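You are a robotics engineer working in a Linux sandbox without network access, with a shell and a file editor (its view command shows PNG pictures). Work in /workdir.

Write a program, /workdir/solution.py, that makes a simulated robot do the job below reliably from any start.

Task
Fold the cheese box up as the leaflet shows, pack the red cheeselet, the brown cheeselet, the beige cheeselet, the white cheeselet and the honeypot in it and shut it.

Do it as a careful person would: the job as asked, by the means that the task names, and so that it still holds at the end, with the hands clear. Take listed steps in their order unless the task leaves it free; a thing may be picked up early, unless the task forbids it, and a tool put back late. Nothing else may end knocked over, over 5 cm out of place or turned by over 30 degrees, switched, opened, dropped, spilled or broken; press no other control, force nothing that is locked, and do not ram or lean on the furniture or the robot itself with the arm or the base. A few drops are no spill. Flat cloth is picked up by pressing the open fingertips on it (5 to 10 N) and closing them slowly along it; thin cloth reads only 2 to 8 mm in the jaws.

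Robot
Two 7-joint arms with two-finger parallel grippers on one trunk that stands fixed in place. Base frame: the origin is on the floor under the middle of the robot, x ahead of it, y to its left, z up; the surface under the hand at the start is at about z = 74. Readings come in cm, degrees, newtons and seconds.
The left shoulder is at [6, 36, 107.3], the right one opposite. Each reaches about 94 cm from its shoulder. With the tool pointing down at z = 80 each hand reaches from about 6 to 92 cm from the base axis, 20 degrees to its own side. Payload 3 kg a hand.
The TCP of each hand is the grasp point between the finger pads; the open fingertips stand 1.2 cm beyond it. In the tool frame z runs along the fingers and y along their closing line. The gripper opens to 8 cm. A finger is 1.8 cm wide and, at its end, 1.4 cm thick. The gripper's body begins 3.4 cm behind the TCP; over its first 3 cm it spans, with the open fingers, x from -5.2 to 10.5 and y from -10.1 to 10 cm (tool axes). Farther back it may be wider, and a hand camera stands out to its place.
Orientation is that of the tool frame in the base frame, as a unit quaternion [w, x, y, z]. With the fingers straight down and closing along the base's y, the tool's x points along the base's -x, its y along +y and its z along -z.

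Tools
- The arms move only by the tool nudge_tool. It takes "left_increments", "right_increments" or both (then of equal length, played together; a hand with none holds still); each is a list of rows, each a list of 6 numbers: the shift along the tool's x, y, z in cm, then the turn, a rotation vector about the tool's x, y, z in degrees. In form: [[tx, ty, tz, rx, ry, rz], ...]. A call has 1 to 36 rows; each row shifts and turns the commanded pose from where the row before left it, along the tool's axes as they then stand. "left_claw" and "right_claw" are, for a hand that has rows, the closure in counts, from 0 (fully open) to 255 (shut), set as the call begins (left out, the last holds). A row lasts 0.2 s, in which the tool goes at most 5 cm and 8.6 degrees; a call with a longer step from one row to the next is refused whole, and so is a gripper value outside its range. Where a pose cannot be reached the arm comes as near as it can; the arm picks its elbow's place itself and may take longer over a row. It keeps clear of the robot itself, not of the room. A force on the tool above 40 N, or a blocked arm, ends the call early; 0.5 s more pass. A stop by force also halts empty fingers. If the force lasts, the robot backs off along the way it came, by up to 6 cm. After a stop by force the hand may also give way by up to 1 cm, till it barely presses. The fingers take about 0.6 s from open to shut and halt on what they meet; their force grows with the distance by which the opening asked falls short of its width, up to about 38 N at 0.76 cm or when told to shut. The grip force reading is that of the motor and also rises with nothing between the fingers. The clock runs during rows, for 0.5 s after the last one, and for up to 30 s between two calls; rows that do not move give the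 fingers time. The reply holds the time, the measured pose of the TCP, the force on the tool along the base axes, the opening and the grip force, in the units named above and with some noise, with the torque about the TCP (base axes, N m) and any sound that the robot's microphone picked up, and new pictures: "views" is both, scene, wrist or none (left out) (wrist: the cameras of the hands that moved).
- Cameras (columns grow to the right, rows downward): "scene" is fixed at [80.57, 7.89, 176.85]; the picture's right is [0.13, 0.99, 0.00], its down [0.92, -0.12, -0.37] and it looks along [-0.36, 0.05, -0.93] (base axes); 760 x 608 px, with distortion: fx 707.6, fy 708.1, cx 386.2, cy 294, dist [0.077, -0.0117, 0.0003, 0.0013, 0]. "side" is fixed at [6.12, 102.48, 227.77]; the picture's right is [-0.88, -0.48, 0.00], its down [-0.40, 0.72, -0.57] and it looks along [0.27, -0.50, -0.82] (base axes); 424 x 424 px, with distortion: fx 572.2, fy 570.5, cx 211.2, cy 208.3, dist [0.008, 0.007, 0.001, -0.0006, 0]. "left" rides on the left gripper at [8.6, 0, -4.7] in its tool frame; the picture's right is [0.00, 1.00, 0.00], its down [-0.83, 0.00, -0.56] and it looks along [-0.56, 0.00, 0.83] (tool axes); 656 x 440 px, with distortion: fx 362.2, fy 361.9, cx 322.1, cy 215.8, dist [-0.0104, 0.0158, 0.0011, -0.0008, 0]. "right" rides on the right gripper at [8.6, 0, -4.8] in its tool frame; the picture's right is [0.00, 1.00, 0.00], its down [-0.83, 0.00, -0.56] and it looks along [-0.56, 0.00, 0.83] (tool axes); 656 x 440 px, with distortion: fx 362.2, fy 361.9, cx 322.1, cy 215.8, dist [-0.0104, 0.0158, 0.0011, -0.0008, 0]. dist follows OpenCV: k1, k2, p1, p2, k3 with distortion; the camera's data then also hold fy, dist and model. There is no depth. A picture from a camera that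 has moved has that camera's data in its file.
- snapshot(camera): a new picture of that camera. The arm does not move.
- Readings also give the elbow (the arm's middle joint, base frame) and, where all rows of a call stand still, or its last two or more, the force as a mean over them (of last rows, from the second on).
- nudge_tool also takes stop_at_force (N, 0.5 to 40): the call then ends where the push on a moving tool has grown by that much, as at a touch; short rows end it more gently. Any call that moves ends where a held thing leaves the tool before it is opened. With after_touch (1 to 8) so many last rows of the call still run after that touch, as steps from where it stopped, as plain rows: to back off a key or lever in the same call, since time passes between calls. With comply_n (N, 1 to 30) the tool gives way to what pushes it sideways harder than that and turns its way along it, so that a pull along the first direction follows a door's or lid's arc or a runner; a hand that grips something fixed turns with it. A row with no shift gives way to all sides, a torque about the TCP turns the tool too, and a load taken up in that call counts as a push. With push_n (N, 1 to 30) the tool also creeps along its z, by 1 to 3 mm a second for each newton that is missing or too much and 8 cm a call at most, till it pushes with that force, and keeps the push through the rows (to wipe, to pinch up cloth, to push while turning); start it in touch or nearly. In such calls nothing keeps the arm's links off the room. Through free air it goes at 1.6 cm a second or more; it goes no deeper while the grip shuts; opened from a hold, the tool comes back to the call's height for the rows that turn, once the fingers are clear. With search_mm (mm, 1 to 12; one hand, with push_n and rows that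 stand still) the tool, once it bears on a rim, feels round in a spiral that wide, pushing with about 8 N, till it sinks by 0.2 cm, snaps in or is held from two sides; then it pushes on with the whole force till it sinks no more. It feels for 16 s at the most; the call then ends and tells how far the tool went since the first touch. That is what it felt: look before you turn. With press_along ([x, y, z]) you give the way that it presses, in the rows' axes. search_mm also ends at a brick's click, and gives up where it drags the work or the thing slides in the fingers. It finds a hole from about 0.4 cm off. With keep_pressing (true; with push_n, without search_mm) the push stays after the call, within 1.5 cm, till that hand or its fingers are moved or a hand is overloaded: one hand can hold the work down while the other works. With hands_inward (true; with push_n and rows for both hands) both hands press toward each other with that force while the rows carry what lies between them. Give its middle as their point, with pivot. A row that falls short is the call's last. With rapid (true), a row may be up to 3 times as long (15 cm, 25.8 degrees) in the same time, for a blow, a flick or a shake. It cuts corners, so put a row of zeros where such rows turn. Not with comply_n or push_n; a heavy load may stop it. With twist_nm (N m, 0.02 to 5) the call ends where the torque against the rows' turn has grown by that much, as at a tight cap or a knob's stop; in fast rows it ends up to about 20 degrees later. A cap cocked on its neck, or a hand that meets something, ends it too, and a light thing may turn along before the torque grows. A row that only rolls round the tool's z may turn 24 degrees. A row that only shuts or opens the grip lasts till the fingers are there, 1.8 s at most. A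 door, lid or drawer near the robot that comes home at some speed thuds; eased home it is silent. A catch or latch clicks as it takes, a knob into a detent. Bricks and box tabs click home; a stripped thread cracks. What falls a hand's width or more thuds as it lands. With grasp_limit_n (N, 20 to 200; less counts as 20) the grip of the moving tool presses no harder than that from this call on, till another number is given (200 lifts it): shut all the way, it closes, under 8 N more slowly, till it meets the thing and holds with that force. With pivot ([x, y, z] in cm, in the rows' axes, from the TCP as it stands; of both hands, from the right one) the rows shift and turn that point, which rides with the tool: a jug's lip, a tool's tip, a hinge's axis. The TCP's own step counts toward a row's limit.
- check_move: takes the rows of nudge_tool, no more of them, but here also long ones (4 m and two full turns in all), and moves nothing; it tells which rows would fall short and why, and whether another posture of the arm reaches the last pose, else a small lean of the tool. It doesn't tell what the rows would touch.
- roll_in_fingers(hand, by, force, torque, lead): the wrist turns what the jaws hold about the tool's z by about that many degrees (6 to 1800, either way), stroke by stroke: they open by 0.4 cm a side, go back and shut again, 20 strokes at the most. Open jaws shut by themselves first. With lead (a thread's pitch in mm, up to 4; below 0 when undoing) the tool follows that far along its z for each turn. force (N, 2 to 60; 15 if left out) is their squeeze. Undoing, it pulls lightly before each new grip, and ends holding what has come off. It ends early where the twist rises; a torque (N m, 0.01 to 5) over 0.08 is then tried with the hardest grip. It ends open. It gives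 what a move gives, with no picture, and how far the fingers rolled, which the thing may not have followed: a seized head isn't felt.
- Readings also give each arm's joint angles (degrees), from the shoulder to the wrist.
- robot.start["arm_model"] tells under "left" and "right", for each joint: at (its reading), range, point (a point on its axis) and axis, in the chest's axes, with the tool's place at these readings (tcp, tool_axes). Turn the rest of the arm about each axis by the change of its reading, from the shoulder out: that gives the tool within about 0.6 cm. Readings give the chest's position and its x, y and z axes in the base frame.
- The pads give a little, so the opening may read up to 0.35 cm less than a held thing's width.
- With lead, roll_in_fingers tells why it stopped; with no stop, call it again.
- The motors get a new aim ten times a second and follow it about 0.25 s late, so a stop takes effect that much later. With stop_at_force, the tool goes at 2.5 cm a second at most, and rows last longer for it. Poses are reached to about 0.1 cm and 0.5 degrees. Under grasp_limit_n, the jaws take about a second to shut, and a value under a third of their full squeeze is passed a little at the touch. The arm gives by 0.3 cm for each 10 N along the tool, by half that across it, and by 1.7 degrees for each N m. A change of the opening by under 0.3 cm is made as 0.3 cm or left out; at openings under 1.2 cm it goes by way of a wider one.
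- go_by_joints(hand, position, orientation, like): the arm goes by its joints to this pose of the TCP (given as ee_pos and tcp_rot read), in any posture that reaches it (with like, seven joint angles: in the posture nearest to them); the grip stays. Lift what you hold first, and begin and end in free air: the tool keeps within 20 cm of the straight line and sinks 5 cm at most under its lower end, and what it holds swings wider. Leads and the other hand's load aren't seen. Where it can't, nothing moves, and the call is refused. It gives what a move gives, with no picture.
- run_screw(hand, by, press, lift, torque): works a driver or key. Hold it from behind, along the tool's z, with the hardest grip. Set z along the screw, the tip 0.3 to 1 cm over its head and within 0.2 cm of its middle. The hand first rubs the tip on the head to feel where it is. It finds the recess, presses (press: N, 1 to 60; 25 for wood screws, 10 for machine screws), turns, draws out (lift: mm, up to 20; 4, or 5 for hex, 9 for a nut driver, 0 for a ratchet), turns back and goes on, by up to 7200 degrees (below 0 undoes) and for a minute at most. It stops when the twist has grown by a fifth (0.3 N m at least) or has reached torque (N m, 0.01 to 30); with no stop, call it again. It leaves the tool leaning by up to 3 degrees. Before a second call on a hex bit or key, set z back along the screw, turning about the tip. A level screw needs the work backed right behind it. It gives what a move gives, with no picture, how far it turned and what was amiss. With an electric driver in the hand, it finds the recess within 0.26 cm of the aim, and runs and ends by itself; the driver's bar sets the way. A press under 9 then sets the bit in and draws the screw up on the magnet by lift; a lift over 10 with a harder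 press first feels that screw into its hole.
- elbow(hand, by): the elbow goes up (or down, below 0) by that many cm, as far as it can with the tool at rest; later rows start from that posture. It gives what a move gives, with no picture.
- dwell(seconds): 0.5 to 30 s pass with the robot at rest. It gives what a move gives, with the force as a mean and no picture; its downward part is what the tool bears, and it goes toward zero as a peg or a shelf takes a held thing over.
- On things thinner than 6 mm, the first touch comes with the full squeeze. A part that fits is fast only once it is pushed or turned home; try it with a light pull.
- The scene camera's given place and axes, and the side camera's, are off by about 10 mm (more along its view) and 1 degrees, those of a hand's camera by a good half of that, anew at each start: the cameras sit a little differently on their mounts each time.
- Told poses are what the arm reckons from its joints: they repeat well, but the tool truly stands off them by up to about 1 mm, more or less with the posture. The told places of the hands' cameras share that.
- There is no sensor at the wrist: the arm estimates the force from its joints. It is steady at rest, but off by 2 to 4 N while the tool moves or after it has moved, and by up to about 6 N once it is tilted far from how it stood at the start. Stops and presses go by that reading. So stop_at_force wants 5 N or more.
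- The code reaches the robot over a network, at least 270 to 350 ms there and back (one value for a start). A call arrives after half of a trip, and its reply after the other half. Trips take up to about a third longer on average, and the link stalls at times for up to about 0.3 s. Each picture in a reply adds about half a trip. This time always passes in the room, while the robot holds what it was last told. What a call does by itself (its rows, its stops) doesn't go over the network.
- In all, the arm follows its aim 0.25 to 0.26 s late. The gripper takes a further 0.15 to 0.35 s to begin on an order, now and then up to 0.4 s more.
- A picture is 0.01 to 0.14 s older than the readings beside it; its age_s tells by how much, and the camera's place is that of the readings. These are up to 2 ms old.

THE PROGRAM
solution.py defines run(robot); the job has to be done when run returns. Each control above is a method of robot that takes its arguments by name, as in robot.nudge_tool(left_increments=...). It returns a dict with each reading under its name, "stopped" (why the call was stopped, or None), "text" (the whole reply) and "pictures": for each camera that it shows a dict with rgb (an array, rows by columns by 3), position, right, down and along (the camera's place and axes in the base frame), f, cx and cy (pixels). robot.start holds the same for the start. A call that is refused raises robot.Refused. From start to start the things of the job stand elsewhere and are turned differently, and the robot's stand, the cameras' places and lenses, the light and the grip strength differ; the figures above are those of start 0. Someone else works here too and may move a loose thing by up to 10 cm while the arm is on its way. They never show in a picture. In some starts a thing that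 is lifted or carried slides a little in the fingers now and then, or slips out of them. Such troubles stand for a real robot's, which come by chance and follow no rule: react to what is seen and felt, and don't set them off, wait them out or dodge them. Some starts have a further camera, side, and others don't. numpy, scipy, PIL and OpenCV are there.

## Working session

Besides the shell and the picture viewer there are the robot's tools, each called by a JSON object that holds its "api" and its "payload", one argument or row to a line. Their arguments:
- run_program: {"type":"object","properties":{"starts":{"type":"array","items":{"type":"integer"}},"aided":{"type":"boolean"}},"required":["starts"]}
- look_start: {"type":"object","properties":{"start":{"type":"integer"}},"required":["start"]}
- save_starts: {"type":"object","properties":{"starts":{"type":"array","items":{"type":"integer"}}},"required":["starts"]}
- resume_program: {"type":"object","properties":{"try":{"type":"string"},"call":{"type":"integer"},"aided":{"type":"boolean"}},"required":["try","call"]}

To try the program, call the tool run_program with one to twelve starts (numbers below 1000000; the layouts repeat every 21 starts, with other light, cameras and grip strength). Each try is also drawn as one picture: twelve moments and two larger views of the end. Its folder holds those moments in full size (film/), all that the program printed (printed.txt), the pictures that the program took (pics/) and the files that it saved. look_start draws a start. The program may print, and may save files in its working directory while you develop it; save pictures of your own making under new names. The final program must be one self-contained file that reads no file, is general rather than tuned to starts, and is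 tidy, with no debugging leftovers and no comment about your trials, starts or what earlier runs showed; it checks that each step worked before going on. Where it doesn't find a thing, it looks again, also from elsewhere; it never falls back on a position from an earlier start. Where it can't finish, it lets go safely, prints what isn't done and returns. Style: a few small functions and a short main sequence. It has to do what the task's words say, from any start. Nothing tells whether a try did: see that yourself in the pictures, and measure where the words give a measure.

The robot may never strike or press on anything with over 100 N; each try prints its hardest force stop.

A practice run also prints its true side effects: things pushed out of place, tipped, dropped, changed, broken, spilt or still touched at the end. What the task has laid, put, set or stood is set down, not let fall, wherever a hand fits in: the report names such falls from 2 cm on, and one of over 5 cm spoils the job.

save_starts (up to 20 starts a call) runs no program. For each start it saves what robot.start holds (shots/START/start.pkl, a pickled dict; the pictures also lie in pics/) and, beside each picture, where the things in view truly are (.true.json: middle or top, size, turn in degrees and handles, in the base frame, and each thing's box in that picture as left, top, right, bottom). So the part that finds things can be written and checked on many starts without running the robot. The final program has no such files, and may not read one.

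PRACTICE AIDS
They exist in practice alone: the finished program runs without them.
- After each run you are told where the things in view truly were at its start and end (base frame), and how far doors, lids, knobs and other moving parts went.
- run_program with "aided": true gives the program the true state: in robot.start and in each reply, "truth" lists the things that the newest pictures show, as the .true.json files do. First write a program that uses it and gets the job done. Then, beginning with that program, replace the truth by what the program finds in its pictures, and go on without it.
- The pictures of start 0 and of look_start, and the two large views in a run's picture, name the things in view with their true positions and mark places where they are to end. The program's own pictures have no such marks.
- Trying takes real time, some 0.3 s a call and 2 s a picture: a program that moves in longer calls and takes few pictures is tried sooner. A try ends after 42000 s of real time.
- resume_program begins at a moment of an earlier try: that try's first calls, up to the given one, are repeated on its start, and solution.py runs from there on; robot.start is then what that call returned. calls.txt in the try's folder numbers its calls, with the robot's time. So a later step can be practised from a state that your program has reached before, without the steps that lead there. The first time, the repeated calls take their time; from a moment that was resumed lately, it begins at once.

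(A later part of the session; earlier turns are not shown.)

```bash
cd /workdir; dev/e2
```

```text
RES STAGE 9 back call 419
box [52.9, 5.0] 3.0 0 LBE=95.4 LLW=90.4 FLAP=102.8 RBE=99.2 RLW=91.6 | 
box [52.9, 5.0] 3.0 0 LLW=90.4 FLAP=102.8 RBE=99.2 RLW=91.6 | R 3.6 -35.3 15.9 F -1 -0 -0
RES grip 0.28
30 [52.9, 5.0] 3.0 0 LLW=90.4 LID=13.7 FLAP=68.1 RLW=91.6 | L -0.1 28.0 13.2 F 2 3 -2
58 [52.9, 5.0] 4.0 0 LLW=90.4 LID=13.1 FLAP=64.8 RBE=99.2 RLW=91.6 | L -0.1 19.7 20.6 F 0 3 -1
rest [53.0, 5.0] 3.0 0 LLW=90.4 FLAP=83.4 RLW=91.6 | L -0.2 28.9 17.1 F 1 2 -1
RES end [-0. 30.45 6.6 ]
up [53.1, 2.4] 3.0 0 LLW=90.4 FLAP=94.8 RLW=91.5 | L -0.1 26.5 11.7 F 0 -1 -0
up [53.1, 2.4] 3.0 0 LLW=90.4 FLAP=94.8 RLW=91.5 | L -0.2 19.3 16.9 F 0 0 1
up [53.1, 2.4] 3.0 0 BW=19.8 LBE=95.3 LLW=90.4 RBE=99.0 | L -0.2 10.6 19.1 F 1 0 0
up [53.1, 2.4] 3.0 0 BW=19.8 LLW=90.4 RBE=99.0 | L -0.2 3.4 18.1 F 1 2 1
rest [53.1, 2.4] 3.0 0 BW=19.8 LBE=95.3 LLW=90.4 FLAP=94.8 RBE=99.0 | L -0.2 24.3 24.1 F 0 1 0
RES call 473
box [53.1, 2.4] 3.0 0 LBE=95.3 FLAP=94.8 RBE=99.0 | 
up [53.3, -1.6] 3.0 0 FLAP=99.2 RBE=98.9 | L -0.1 24.1 11.8 F -0 -0 0
up [53.3, -1.6] 3.0 0 LBE=95.2 FLAP=99.2 RBE=98.9 | L -0.1 17.2 16.3 F 1 1 -0
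up [53.3, -1.6] 3.0 0 BW=18.3 LBE=95.2 RBE=98.9 | L -0.2 9.0 17.7 F 0 -0 1
up [53.3, -1.6] 3.0 0 BW=18.3 LBE=95.2 RBE=98.9 | L -0.2 6.5 17.5 F 0 0 -0
115 [53.3, -1.6] 3.0 0 BW=18.3 LBE=95.2 RBE=98.9 | L -0.2 4.2 18.6 F -2 1 1
125 [53.3, -1.6] 3.0 0 BW=18.3 LBE=95.2 RBE=98.9 | L -0.2 1.6 17.3 F -0 1 1
135 [53.3, -1.6] 3.0 0 BW=18.3 LBE=95.2 RBE=98.9 | L -0.2 -0.4 15.7 F -0 -0 0
150 [53.4, -2.9] 4.0 0 BW=18.1 LBE=95.1 RBE=98.8 | L -0.2 -2.8 12.6 F 1 -0 2
160 [53.4, -2.9] 4.0 0 BW=18.1 LBE=95.1 RBE=98.8 | L -0.2 -3.9 10.2 F 1 -0 -0
166 [53.4, -2.9] 4.0 0 BW=18.1 LBE=95.1 RBE=98.8 | L -0.2 -4.4 8.8 F 2 2 0
172 [53.4, -2.9] 4.0 0 BW=18.1 LBE=95.1 RBE=98.8 | L -0.2 -4.9 7.2 F 2 1 1
180 [53.4, -2.9] 4.0 0 BW=18.1 LBE=95.1 RBE=98.8 | L -0.2 -5.7 5.2 F 1 -0 -0
let go [53.4, -2.9] 4.0 0 BW=18.1 LBE=95.1 RBE=98.8 | L -0.3 -5.7 8.3 F -0 1 1
later [53.4, -2.9] 4.0 0 LBE=95.1 RBE=98.8 | 
RES END call 523
end [53.4, -2.9] 4.0 0 LBE=95.1 RBE=98.8 | R -0.1 -17.4 7.3 F 1 2 2
```

```bash
cd /workdir && cat dev/core.py
```

```text
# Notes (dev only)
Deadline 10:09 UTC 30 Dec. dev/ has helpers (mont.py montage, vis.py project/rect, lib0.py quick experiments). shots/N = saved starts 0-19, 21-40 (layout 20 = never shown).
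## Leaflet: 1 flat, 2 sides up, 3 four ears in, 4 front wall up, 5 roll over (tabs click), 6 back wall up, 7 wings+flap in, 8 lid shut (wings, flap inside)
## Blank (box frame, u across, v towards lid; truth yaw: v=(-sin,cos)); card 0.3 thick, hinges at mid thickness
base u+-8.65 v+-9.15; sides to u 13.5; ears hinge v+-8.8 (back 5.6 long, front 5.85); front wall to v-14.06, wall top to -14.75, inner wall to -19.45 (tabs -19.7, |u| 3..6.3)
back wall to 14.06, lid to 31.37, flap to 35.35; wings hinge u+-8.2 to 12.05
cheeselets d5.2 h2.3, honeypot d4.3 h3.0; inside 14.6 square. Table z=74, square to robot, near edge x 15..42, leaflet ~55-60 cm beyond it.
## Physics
TCP z at touch: table +1.25, card +1.49. Crease: rest ~ 0.6*(max-13deg); 0.43 Ncm/deg for 17 cm crease.
import numpy as np
import cv2
from scipy.spatial.transform import Rotation

HANDS = ("left", "right")
TIP = 1.25
TABLE = 74.0
PARK = 28
ELBOW_OUT = [-55, 42, 72, 135, -52, 50, 45]
UP = np.array([0.0, 0.0, 1.0])
U = np.array([1.0, 0.0, 0.0])
V = np.array([0.0, 1.0, 0.0])


class Failed(Exception):
    pass


def sin(a): return np.sin(np.radians(a))
def cos(a): return np.cos(np.radians(a))
def turn(axis, a): return Rotation.from_rotvec(np.radians(a) * np.asarray(axis, float)).as_matrix()
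def span(a, b, step): return np.linspace(a, b, int(np.ceil(abs(b - a) / step)) + 1)


class Frame:
    def __init__(self, origin, u, v):
        self.origin = np.array(origin, float)
        self.axes = np.column_stack([u, v, UP])

    def point(self, p): return self.origin + np.asarray(p, float) @ self.axes.T
    def local(self, p): return (np.asarray(p, float) - self.origin) @ self.axes

    def tool(self, tip, camera, along=-UP):
        z = self.axes @ along
        x = self.axes @ camera
        x = x - z * (x @ z)
        x /= np.linalg.norm(x)
        return self.point(tip) - TIP * z, np.column_stack([x, np.cross(z, x), z])


class Hand:
    def __init__(self, robot, name):
        self.robot, self.name = robot, name
        self.side = 1 if name == "left" else -1
        self.read(robot.start)
        self.aim = self.pose
        self.pressing = False

    def read(self, reply):
        w, x, y, z = reply[self.name + "_tcp_rot"]
        self.pose = np.array(reply[self.name + "_ee_pos"]), Rotation.from_quat([x, y, z, w]).as_matrix()
        self.force = np.array(reply[self.name + "_ft_force"])
        self.gap = reply[self.name + "_finger_gap"]
        self.reply = reply

    def tip(self): return self.pose[0] + TIP * self.pose[1][:, 2]

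    def rows(self, poses, step):
        (p0, r0), rows = self.aim, []
        for p, r in poses:
            spin = Rotation.from_matrix(r0.T @ r).as_rotvec()
            n = int(max(np.linalg.norm(p - p0) / step, np.degrees(np.linalg.norm(spin)) / 8.4)) + 1
            for i in range(n):
                axes = r0 @ Rotation.from_rotvec(spin * i / n).as_matrix()
                rows.append(np.r_[(p - p0) @ axes / n, np.degrees(spin) / n].tolist())
            p0, r0 = p, r
        self.aim = p0, r0
        return rows

    def play(self, rows, gap=None, **options):
        if gap is not None:
            options[self.name + "_claw"] = int(round(255 * (1 - gap / 8)))
        for i in range(0, len(rows), 36):
            self.read(self.robot.nudge_tool(**{self.name + "_increments": rows[i:i + 36]}, **options))
            if self.reply["stopped"] or "out of reach" in self.reply["text"]:
                self.aim = self.pose
                return False
        if np.linalg.norm(self.pose[0] - self.aim[0]) > 0.5 + 0.03 * np.linalg.norm(self.force):
            self.aim = self.pose
            return False
        return True

    def spread(self, x=52):
        """Take a posture with the elbow swung outward, which leaves the middle free for both hands."""
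        self.rise(16)
        self.read(self.robot.go_by_joints(hand=self.name, position=[x, self.home, TABLE + 16],
                                          orientation=[0, 0, 1, 0], like=ELBOW_OUT))
        self.aim = self.pose

    def move(self, *poses, step=4.5, **options):
        return self.play(self.rows(poses, min(step, 2.5) if self.other.pressing else step), **options)

    def shift(self, by, **options):
        return self.move((self.aim[0] + by, self.aim[1]), **options)

    def feel(self, by, force=6, step=0.15):
        return not self.shift(by, step=step, stop_at_force=force)

    def grip(self, gap, **options):
        self.play([[0.0] * 6], gap=gap, **options)

    def rise(self, height):
        self.aim = self.pose if self.pressing else self.aim
        if self.pressing:
            self.pressing = False
            self.shift(1.5 * UP, step=0.8)
            self.aim = self.pose
        lack = TABLE + height + TIP - self.aim[0][2]
        if lack > 0.1:
            self.shift(lack * UP)

    def park(self, height=13):
        self.rise(height)
        p, r = self.aim
        if self.side * (p[1] - self.home) < 0:
            self.move((np.array([p[0], self.home, p[2]]), r))

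    def reach(self, pose, height=13, **options):
        p, r = pose
        self.rise(height)
        here, now = self.aim
        top = np.array([p[0], p[1], max(TABLE + height + TIP, p[2])])
        way = [(top, r), pose]
        if np.trace(now.T @ r) < 2.7 or abs(here[0] - p[0]) > 12:
            self.park(height)
            here = self.aim[0]
            way.insert(0, (np.array([p[0], here[1], top[2]]), r))
            if now[:, 0] @ r[:, 0] < -0.5:
                way.insert(0, (here, Frame([0, 0, 0], U, V).tool([0, 0, 0], self.side * V)[1]))
        return self.move(*way, **options)
```

```bash
cd /workdir && cat dev/fold.py && cat dev/exp.py && cat dev/dbg.py && cat dev/mk dev/e2 dev/cl
```

```text
CARD = 0.3
FINGER = 1.38
STILL = [[0.0] * 6]


def hold(hand, box, at, camera, force=14, gap=8):
    hand.reach(box.tool([at[0], at[1], 1.0], camera), gap=gap, height=7)
    if not hand.feel(-1.5 * UP):
        raise Failed("no card")
    hand.play(STILL * 4, push_n=force, keep_pressing=True)
    for _ in range(2):
        give = hand.rows([(hand.aim[0] + hand.force * [0.02, 0.02, 0], hand.aim[1])], 1)
        hand.play(give + STILL * 2, push_n=force, keep_pressing=True)
    hand.pressing = True


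def lift_edge(hand, box, hinge, out, width, camera, top, preload, gap=0, wait=0, height=0, back=True):
    finger = 0.9 if abs(camera @ out) > 0.5 else FINGER + gap / 2
    start = hinge + (width + finger + 0.7) * out
    hand.reach(box.tool(start + 0.6 * UP, camera), gap=gap, height=7)
    hand.feel(-1.1 * UP)
    floor = hand.tip()[2]
    hand.shift(0.1 * UP)
    o = box.axes @ out
    hand.feel(-1.6 * o)
    log('RES off %.2f' % ((box.local(hand.tip()) - hinge) @ out - finger - width))
    p, r = hand.aim
    p = p + (floor - hand.tip()[2]) * UP
    at = lambda a, preload: (p - width * o - height * UP + turn(np.cross(o, UP), a) @ ((width - preload) * o + height * UP), r)
    hand.move(at(0, preload), step=0.2)
    step = min(3, 25 / width)
    hand.move(*[at(a, preload) for a in (*span(step, 10, step), *span(12, top, 3))])
    if wait:
        hand.robot.dwell(seconds=wait)
    TR(hand, 'lifted')
    if not back:
        return
    hand.move(*[at(a, preload * (2 * a / top - 1) * 2 - preload) for a in span(top, top * 0.5, 3)])
    hand.shift(1.2 * o + 0.6 * UP, step=0.5)


def lever(holder, lifter, box, side, hinge, held, lifted, width, wait=0, gap=8, open=0, height=0):
    hold(holder, box, (side * held[0], held[1]), side * U, gap=gap)
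    lift_edge(lifter, box, np.array([side * hinge, lifted, 0]), -side * U, width, lifter.outward, 55, 0.3 + 0.2 * height, wait=wait, gap=open, height=height)
    holder.aim, holder.pressing = holder.pose, False
    holder.shift(2.4 * UP, step=0.2)
    holder.rise(7)
    TR(holder, 'rest')


def fold_over(hand, box, hinge, out, width, camera, goal, wait, start=22, gap=0):
    finger = 0.9 if abs(camera @ out) > 0.5 else FINGER + gap / 2
    lap = min(width * sin(start) - 0.15, 1.6)
    def at(angle, lead=0.0):
        radius = width - 1.1 * (angle > 90)
        drop = np.interp(angle, [60, 90], [lap, 1.1]) * (angle <= 90)
        reach = radius * cos(angle) + CARD / 2 * sin(angle) + finger - lead
        height = radius * sin(angle) + CARD / 2 * (1 - cos(angle)) - drop
        return box.tool(hinge + reach * out + max(height, 0.15) * UP, camera)
    hand.reach(at(start, -1.0), gap=gap, height=7)
    hand.move(at(start, 0.45), *[at(a, 0.45) for a in span(start, 50, 4)], step=0.4); TR(hand, '50')
    hand.move(*[at(a, np.interp(a, [60, 130], [0.45, 0])) for a in span(55, goal, 5)])
    if wait:
        hand.robot.dwell(seconds=wait)
    TR(hand, 'over')
    hand.move(*[at(a) for a in span(goal, 90, 8)], at(60))
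    hand.rise(7)
    TR(hand, 'rest')


def turn_ear(hand, box, side, end, goal, wait=0, start=0, give=0.7):
    def at(angle):
        corner = np.array([(8.65 + give * min(1, (angle / 110) ** 2)) * side, 8.8 * end, np.interp(angle, [0, 24], [1.8, 3.4])])
        along = np.array([-side * sin(angle), end * cos(angle), 0])
        normal = np.array([side * cos(angle), end * sin(angle), 0])
        off = FINGER * abs(cos(angle)) + 0.9 * abs(sin(angle)) + CARD / 2
        return box.tool(corner + 4.2 * along + off * normal, -V)
    p, r = at(start)
    hand.reach((p + 2.5 * box.axes @ (side * cos(start) * U + end * sin(start) * V), r), gap=0, height=7)
    hand.move(*[at(a) for a in (*span(start, start + 24, 4), *span(start + 30, goal, 6))], step=0.6)
    if wait:
        hand.robot.dwell(seconds=wait)
    TR(hand, 'ear over')
    hand.move(*[at(a) for a in span(goal, 60, 10)])
    hand.rise(7)
    TR(hand, 'ear rest')


def roll_front(F, K, box):
    hold(K, box, (0, 13.2), -U)
    lift_edge(F, box, -9.15 * V, -V, 10.3, -U, 60, 0.4, gap=3.3)
    at = lambda v, z: box.tool([0, v - 1.65 - FINGER, z], -U)
    up = lambda a: at(-9.15 - 10.2 * cos(a), 10.2 * sin(a) - 0.95)
    over = lambda a: at(-8.8 + 3.9 * sin(a), 5.3 + 3.9 * cos(a))
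    F.move(at(-20.4, 2.5), *[up(a) for a in span(20, 96, 4)]); TR(F, '96')
    F.move(*[over(a) for a in span(10, 90, 5)]); TR(F, 'over')
    for back in (75, 60, 75):
        F.move(at(-4.9, 4.8), step=0.15)
        F.move(*[over(a) for a in (*span(90, back, 5), *span(back, 90, 5))]); TR(F, 'pumped')
    F.move(at(-4.9, 4.8), at(-5, 4.2), at(-5, 1.6), step=0.2, stop_at_force=20); TR(F, 'down')
    log('RES call', F.robot.n)


def latch_front(F, K, box):
    K.rise(13)
    lean = lambda v, z, a: box.tool([0, v, z], -U, V * sin(a) - U * sin(4) - UP)
    G = lambda t: (log('RES', t, F.gap, F.reply[F.name + '_grasp_force']), TR(F, t))
    F.move(lean(-8.4, 1.2, 0), gap=2.2, step=0.2); G('2.2')
    F.move(lean(-8.7, 1.2, 0), gap=0, step=0.2); G('shut')
    for a in (8, -3, 8, -3):
        F.move(*[lean(-8.8, 1.2, x) for x in (a / 3, a * 2 / 3, a, a)]); G(a)
    F.move(lean(-8.8, 1.2, 0))
    F.grip(4); G('open')
    F.rise(7)
    F.grip(0)
    F.feel(-2.5 * UP, force=15)
    F.play(STILL * 4, push_n=20); TR(F, 'pressed')
    F.pressing = True
    F.rise(7)


def tip_tray(F, K, box, side, top=58, wait=15):
    """Crease the wing on this side: K holds it down while F tips the box about its hinge."""
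    p, r = box.tool([-side * 4.5, -8.8, 3.0], -U, side * sin(15) * U - cos(15) * UP)
    F.reach((p + 3.5 * UP, r), gap=3, height=7)
    F.move((p, r), step=1)
    F.grip(0); log('RES grip', F.gap)
    hold(K, box, (side * 10.9, 23.8), side * U, gap=7)
    pivot = box.point([side * 8.2, 0, CARD / 2])
    def at(a):
        spin = turn(np.cross(-side * box.axes @ U, UP), a)
        return pivot + spin @ (p - pivot + 0.6 * sin(a) / cos(a) * UP), spin @ r
    F.move(*[at(a) for a in span(0, top, 1.7)])
    F.robot.dwell(seconds=wait)
    TR(K, 'tipped')
    F.move(*[at(a) for a in span(top, 24, 3)])
    K.rise(7)
    F.move(*[at(a) for a in span(24, 0, 3)])
    F.grip(3)
    F.rise(7)
    TR(K, 'rest')


def lid_end(wall, lid):
    return np.array([0, 9.15 + 4.91 * cos(wall) + 17.31 * cos(wall + lid), 0.15 + 4.91 * sin(wall) + 17.31 * sin(wall + lid)])


def press_wall(F, box, lean=35, force=16):
    along = sin(lean) * V - cos(lean) * UP
    tip = np.array([0, -8.8, 5.3]) - 0.9 * (cos(lean) * V + sin(lean) * UP) * -1
    F.reach(box.tool(tip + 1.2 * UP, -V, along), gap=6, height=9)
    F.feel(-2 * UP)
    F.play(STILL * 4, push_n=force, keep_pressing=True, press_along=(-UP @ F.aim[1]).tolist())
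    F.pressing = True


def raise_lid(F, K, box):
    press_wall(F, box)
    def at(a):
        lean = max(0, a - 18) * 0.9
        shaft = cos(lean) * UP - sin(lean) * V
        return box.tool(lid_end(0.88 * a, 0.16 * a) + 1.9 * shaft, -U, -shaft)
    K.reach(at(0), gap=4, height=7)
    K.grip(0); log('RES grip', K.gap)
    for a in (30, 58):
        K.move(*[at(x) for x in span(a - 28, a, 2)]); truth(K.robot, ('scene', 'left', 'right'), a)
    K.robot.dwell(seconds=10)
    K.move(*[at(x) for x in span(58, 26, 2)])
    K.grip(4)
    K.rise(17); T = truth(K.robot, ('scene', 'left', 'right'), 'rest')
    end = box.local(T['cheese box lid flap']['pivot']) * [0, 1, 1]; log('RES end', end)
    swing_lid(K, box, end, 108)
    K.robot.dwell(seconds=20)
    K.shift(box.axes @ (12 * V + 0.5 * UP), step=1)
    K.shift(box.axes @ (9 * V - 2 * UP), step=1)
    K.rise(24); T = truth(K.robot, ('scene', 'left', 'right'), 'rest')
    return box.local(T['cheese box lid flap']['pivot']) * [0, 1, 1]


def swing_lid(K, box, end, top):
    arm = end - [0, 9.15, 0.15]
    radius, first = np.linalg.norm(arm), np.degrees(np.arctan2(arm[2], arm[1]))
    def at(a, lead):
        r = np.interp(a, [first, first + 25], [radius, min(radius, 21.3)])
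        lap = np.interp(a, [20, 50], [1.3, 2.3])
        return box.tool([0, 9.15 + r * cos(a) + 1.05 - lead, 0.15 + r * sin(a) - lap], V)
    K.reach(at(first, -1.5), gap=0, height=end[2] + 6)
    K.move(at(first, 0.2), step=0.4)
    way = [at(a, 0.2) for a in span(first, top, 2.5)]
    for i in range(0, len(way), 10):
        K.move(*way[i:i + 10]); truth(K.robot, ('scene', 'right'), 'up')


def shut_lid(F, K, box, end):
    def at(wall, lid):
        a = wall + lid
        end = lid_end(wall, lid)
        d, n = cos(a) * V + sin(a) * UP, sin(a) * V - cos(a) * UP
        if a <= 90:
            return box.tool(end + (0.9 + CARD / 2) * V - 2.5 * UP, V)
        return box.tool(end - 2.5 * d + CARD / 2 * n + 0.9 * V * min(1, (180 - a) / 10), V)
    way = lambda a: at(np.interp(a, [0, 120], [0, 90]), a - np.interp(a, [0, 120], [0, 90]))
    swing_lid(K, box, end, 100)
    for a0, a1 in ((110, 115), (118, 125), (128, 135)):
        K.move(*[way(a) for a in span(a0, a1, 3)]); truth(K.robot, ('scene', 'right'), a1)
    F.aim, F.pressing = F.pose, False
    F.shift(1.0 * UP, step=0.5)
    F.shift(box.axes @ (-12 * V + 2 * UP))
    for a0, a1 in ((138, 150), (152, 160), (162, 166), (168, 172), (174, 180)):
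        K.move(*[way(a) for a in span(a0, a1, 2)], stop_at_force=20); truth(K.robot, ('scene', 'right'), a1)
    K.robot.dwell(seconds=5)
    K.shift(3 * UP, step=0.5); truth(K.robot, ('scene', 'left'), 'let go')
    K.robot.dwell(seconds=10); truth(K.robot, ('scene', 'left'), 'later')
def tbox(robot,cams=('left','right'),s=1):
    T=truth(robot,cams,'box'); b=T['cheese box']; y=b['yaw']
    for l in T.values():
        if l['name'] in ('cheese box lid','cheese box back wall','cheese box lid flap') and l['pivot'][2]<74.4:
            d=np.array(l['pivot'][:2])-b['centre'][:2]; y2=np.degrees(np.arctan2(-d[0],d[1]))
            if abs(y2-y)<0.8 and np.linalg.norm(d)>13: y=y2
    FR[0]=Frame([*b['centre'][:2],74.0],[s*cos(y),s*sin(y),0],[-sin(y),cos(y),0]); return FR[0]
def run(robot):
    global TR
    robot=Counted(robot,BASE)
    K,F=Hand(robot,'left'),Hand(robot,'right'); K.other,F.other=F,K
    for h in (K,F): h.pressing=h.force[2]>8
    K.outward,F.outward=V,-V; K.home,F.home=50,-30
    TR=lambda h,tag:truth(robot,[h.name],tag)
    def sides(box):
        F.spread(); K.spread()
        lever(F,K,box,-1,8.65,(11.9,-3.2),7,22.15,wait=15)
        K.rise(7)
        lever(K,F,tbox(robot),1,8.65,(11.9,3.2),-7,21.8,wait=15,height=1.7)
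    def walls(box):
        F.rise(7); K.park(7)
        hold(F,box,(0,-18.3),-V)
        for s in (1,-1): fold_over(K,box,np.array([s*8.65,-3,0]),s*U,4.85,V,142,25)
    def ears(box):
        F.rise(7)
        hold(K,box,(0,28.5),V)
        for s in (-1,1): turn_ear(F,tbox(robot),s,1,140)
        K.rise(7); F.park(7)
        hold(K,tbox(robot),(0,17),V)
        for s in (1,-1): turn_ear(F,tbox(robot),s,-1,140)
    def front(box):
        K.rise(7); F.park(7); K.spread(); F.spread()
        roll_front(F,K,box); latch_front(F,K,box)
    def wings(box):
        K.spread(); F.spread()
        for s in (-1,1): tip_tray(F,K,tbox(robot),s)
    def flap(box):
        F.rise(7); K.rise(7); K.park(); F.park(); K.spread(); F.spread()
        K.reach(box.tool([0,42,7],-U))
        hold(F,box,(0,22.5),-V,gap=5)
        lift_edge(K,box,31.37*V,V,3.98,-U,60,0.5,gap=8)
    def over(box):
        F.rise(7)
        hold(F,box,(0,13.2),-U)
        fold_over(K,box,31.37*V,V,3.98,-U,175,15,gap=8,start=25)
        for s in (1,-1): fold_over(K,tbox(robot),np.array([s*8.2,28.3,0]),s*U,3.85,V,170,5)
    def redo(box):
        K.park(); F.park(); K.spread(); F.spread()
        tip_tray(F,K,tbox(robot),-1)
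        K.park(7)
        hold(F,tbox(robot),(0,13.2),-U)
        fold_over(K,tbox(robot),np.array([-8.2,28.3,0]),-U,3.85,V,165,3)
    def touch(box):
        F.rise(7); K.park(); F.park()
        hold(K,tbox(robot),(0,27),V)
        for s in (-1,1): turn_ear(F,tbox(robot),s,1,165,5,start=70,give=0.1)
    def back(box):
        K.park(); F.park(); K.spread(); F.spread()
        end=raise_lid(F,K,tbox(robot))
        log('RES call',robot.n)
        shut_lid(F,K,tbox(robot),end)
    for k,stage in list(enumerate((sides,walls,ears,front,wings,flap,over,redo,touch,back)))[FIRST:LASTS+1]:
        log('RES STAGE',k,stage.__name__,'call',robot.n)
        stage(tbox(robot,('scene',) if k==0 else ('left','right')) if k else FR.__setitem__(0,Frame([51.5,5.8,74.0],[cos(2.5),sin(2.5),0],[-sin(2.5),cos(2.5),0])) or FR[0])
        for h in (K,F): h.rise(7)
    log('RES END call',robot.n)
    truth(robot,['scene','left','right'],'end')
BASE,FIRST,LASTS=419,9,9
np.set_printoptions(precision=2,suppress=True,linewidth=200)
LOG=open('log.txt','w',buffering=1)
def log(*a): print(*a,file=LOG)
FR=[None]
NCALL=[0]
def odd(r): return [l for l in r['text'].split('\n') if not l.startswith(('time','left_','right_','chest','stops so far','left joints','right joints','stopped','STOP','taken','truth','picture')) and l.strip() and 'pics/' not in l and not (r['stopped'] and r['stopped'][:30] in l)] or ''
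_play=Hand.play
def play(self,rows,gap=None,**o):
    aim=self.aim
    ok=_play(self,rows,gap,**o)
    fr=FR[0]
    loc=(lambda p:fr.local(p)) if fr else (lambda p:p)
    ax=fr.axes if fr else np.eye(3)
    log('t%.1f'%self.reply['time'],self.name[0].upper(),len(rows),'tip',loc(self.tip()),'err',(self.pose[0]-aim[0])@ax,'r%.1f'%np.degrees(Rotation.from_matrix(self.pose[1].T@aim[1]).magnitude()),'F',self.force@ax,'g%.2f'%self.gap,'E',np.array(self.reply[self.name+'_elbow']).round().astype(int),'oF',np.array(self.reply[('left' if self.name=='right' else 'right')+'_ft_force'])@ax,('STOP '+self.reply['stopped'][11:75] if self.reply['stopped'] else ''),odd(self.reply))
    if "limit" in (self.reply["stopped"] or ""): raise Failed(self.reply["stopped"])
    return ok
Hand.play=play
SHORT=lambda n:'LID' if n[11:]=='lid' else 'FLAP' if 'flap' in n else ''.join(w[0] for w in n[11:].split()).upper()
def truth(robot,cams=('scene',),tag=''):
    T={}
    for c in cams:
        r=robot.snapshot(camera=c)
        if odd(r): log('RES snap',str(odd(r))[:200])
        for t in r.get('truth',[]): T[t['name']]=t
    b=T.get('cheese box',{})
    log('   TRUTH',tag,b.get('centre'),b.get('yaw'),b.get('tilt'),' '.join('%s=%.1f'%(SHORT(n),t['now']) for n,t in sorted(T.items()) if 'now' in t))
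    return T

def _pts(p,r):
    B=[(-3,3,-10.1,10.1,-10.5,-3.4),(-5.2,10.5,-2.6,2.6,-9,-3.4),(-5.5,5.5,-5.5,5.5,-25,-10.5)]
    return B,p,r
def clearance(a,b):
    best=99
    for (B1,p1,r1),(B2,p2,r2) in ((_pts(*a),_pts(*b)),(_pts(*b),_pts(*a))):
        P=np.array([[x,y,z] for c in B1 for x in np.linspace(c[0],c[1],5) for y in np.linspace(c[2],c[3],7) for z in np.linspace(c[4],c[5],4)])
        Q=(P@r1.T+p1-p2)@r2
        for c in B2:
            lo,hi=np.array(c[0::2]),np.array(c[1::2])
            best=min(best,np.linalg.norm(np.maximum(0,np.maximum(lo-Q,Q-hi)),axis=1).min())
    return best
_rows=Hand.rows
def rows(self,poses,step):
    o='left' if self.name=='right' else 'right'
    rp=LAST[0] or self.reply
    w,x,y,z=rp[o+'_tcp_rot']; other=np.array(rp[o+'_ee_pos']),Rotation.from_quat([x,y,z,w]).as_matrix()
    prev=self.aim; m=99
    for q in poses:
        if min(np.linalg.norm(q[0]-other[0]),np.linalg.norm(prev[0]-other[0]))<45:
            n=int(np.linalg.norm(q[0]-prev[0])/2.5)+1
            m=min([m]+[clearance((prev[0]+(q[0]-prev[0])*(i+1)/n,q[1]),other) for i in range(n)])
        prev=q
    if m<1.5: log('RES CLEARANCE %.1f'%m,self.name,FR[0].local(poses[-1][0]))
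    if m<0.05: raise Failed('hands would touch')
    return _rows(self,poses,step)
Hand.rows=rows
LAST=[None]
_read=Hand.read
def read(self,reply):
    LAST[0]=reply; _read(self,reply)
Hand.read=read
class Counted:
    def __init__(self,r,n): self.r,self.n,self.start,self.Refused=r,n,r.start,r.Refused
    def __getattr__(self,k):
        f=getattr(self.r,k)
        def g(*a,**o):
            self.n+=1; return f(*a,**o)
        return g
#!/bin/bash
cd /workdir; cat dev/core.py dev/dbg.py dev/fold.py dev/exp.py > solution.py; python3 -m py_compile solution.py
#!/bin/bash
/workdir/dev/ev | sed -E 's/ (FW|IW|WT|LFE|RFE|LS|RS)=[0-9.]+//g' | cut -c1-200
#!/bin/bash
/workdir/dev/lg | sed -E 's/ E \[[^]]*\]//; s/ [A-Z]+=-?[01]\.[0-9]//g; s/STOP row.*limit.*/LIMIT/; s/STOP row[^[]*/STOP /; s/ err \[[^]]*\] r[0-9.]*//; s/  +/ /g; s/\[ /[/g' | cut -c1-${1:-130}
```

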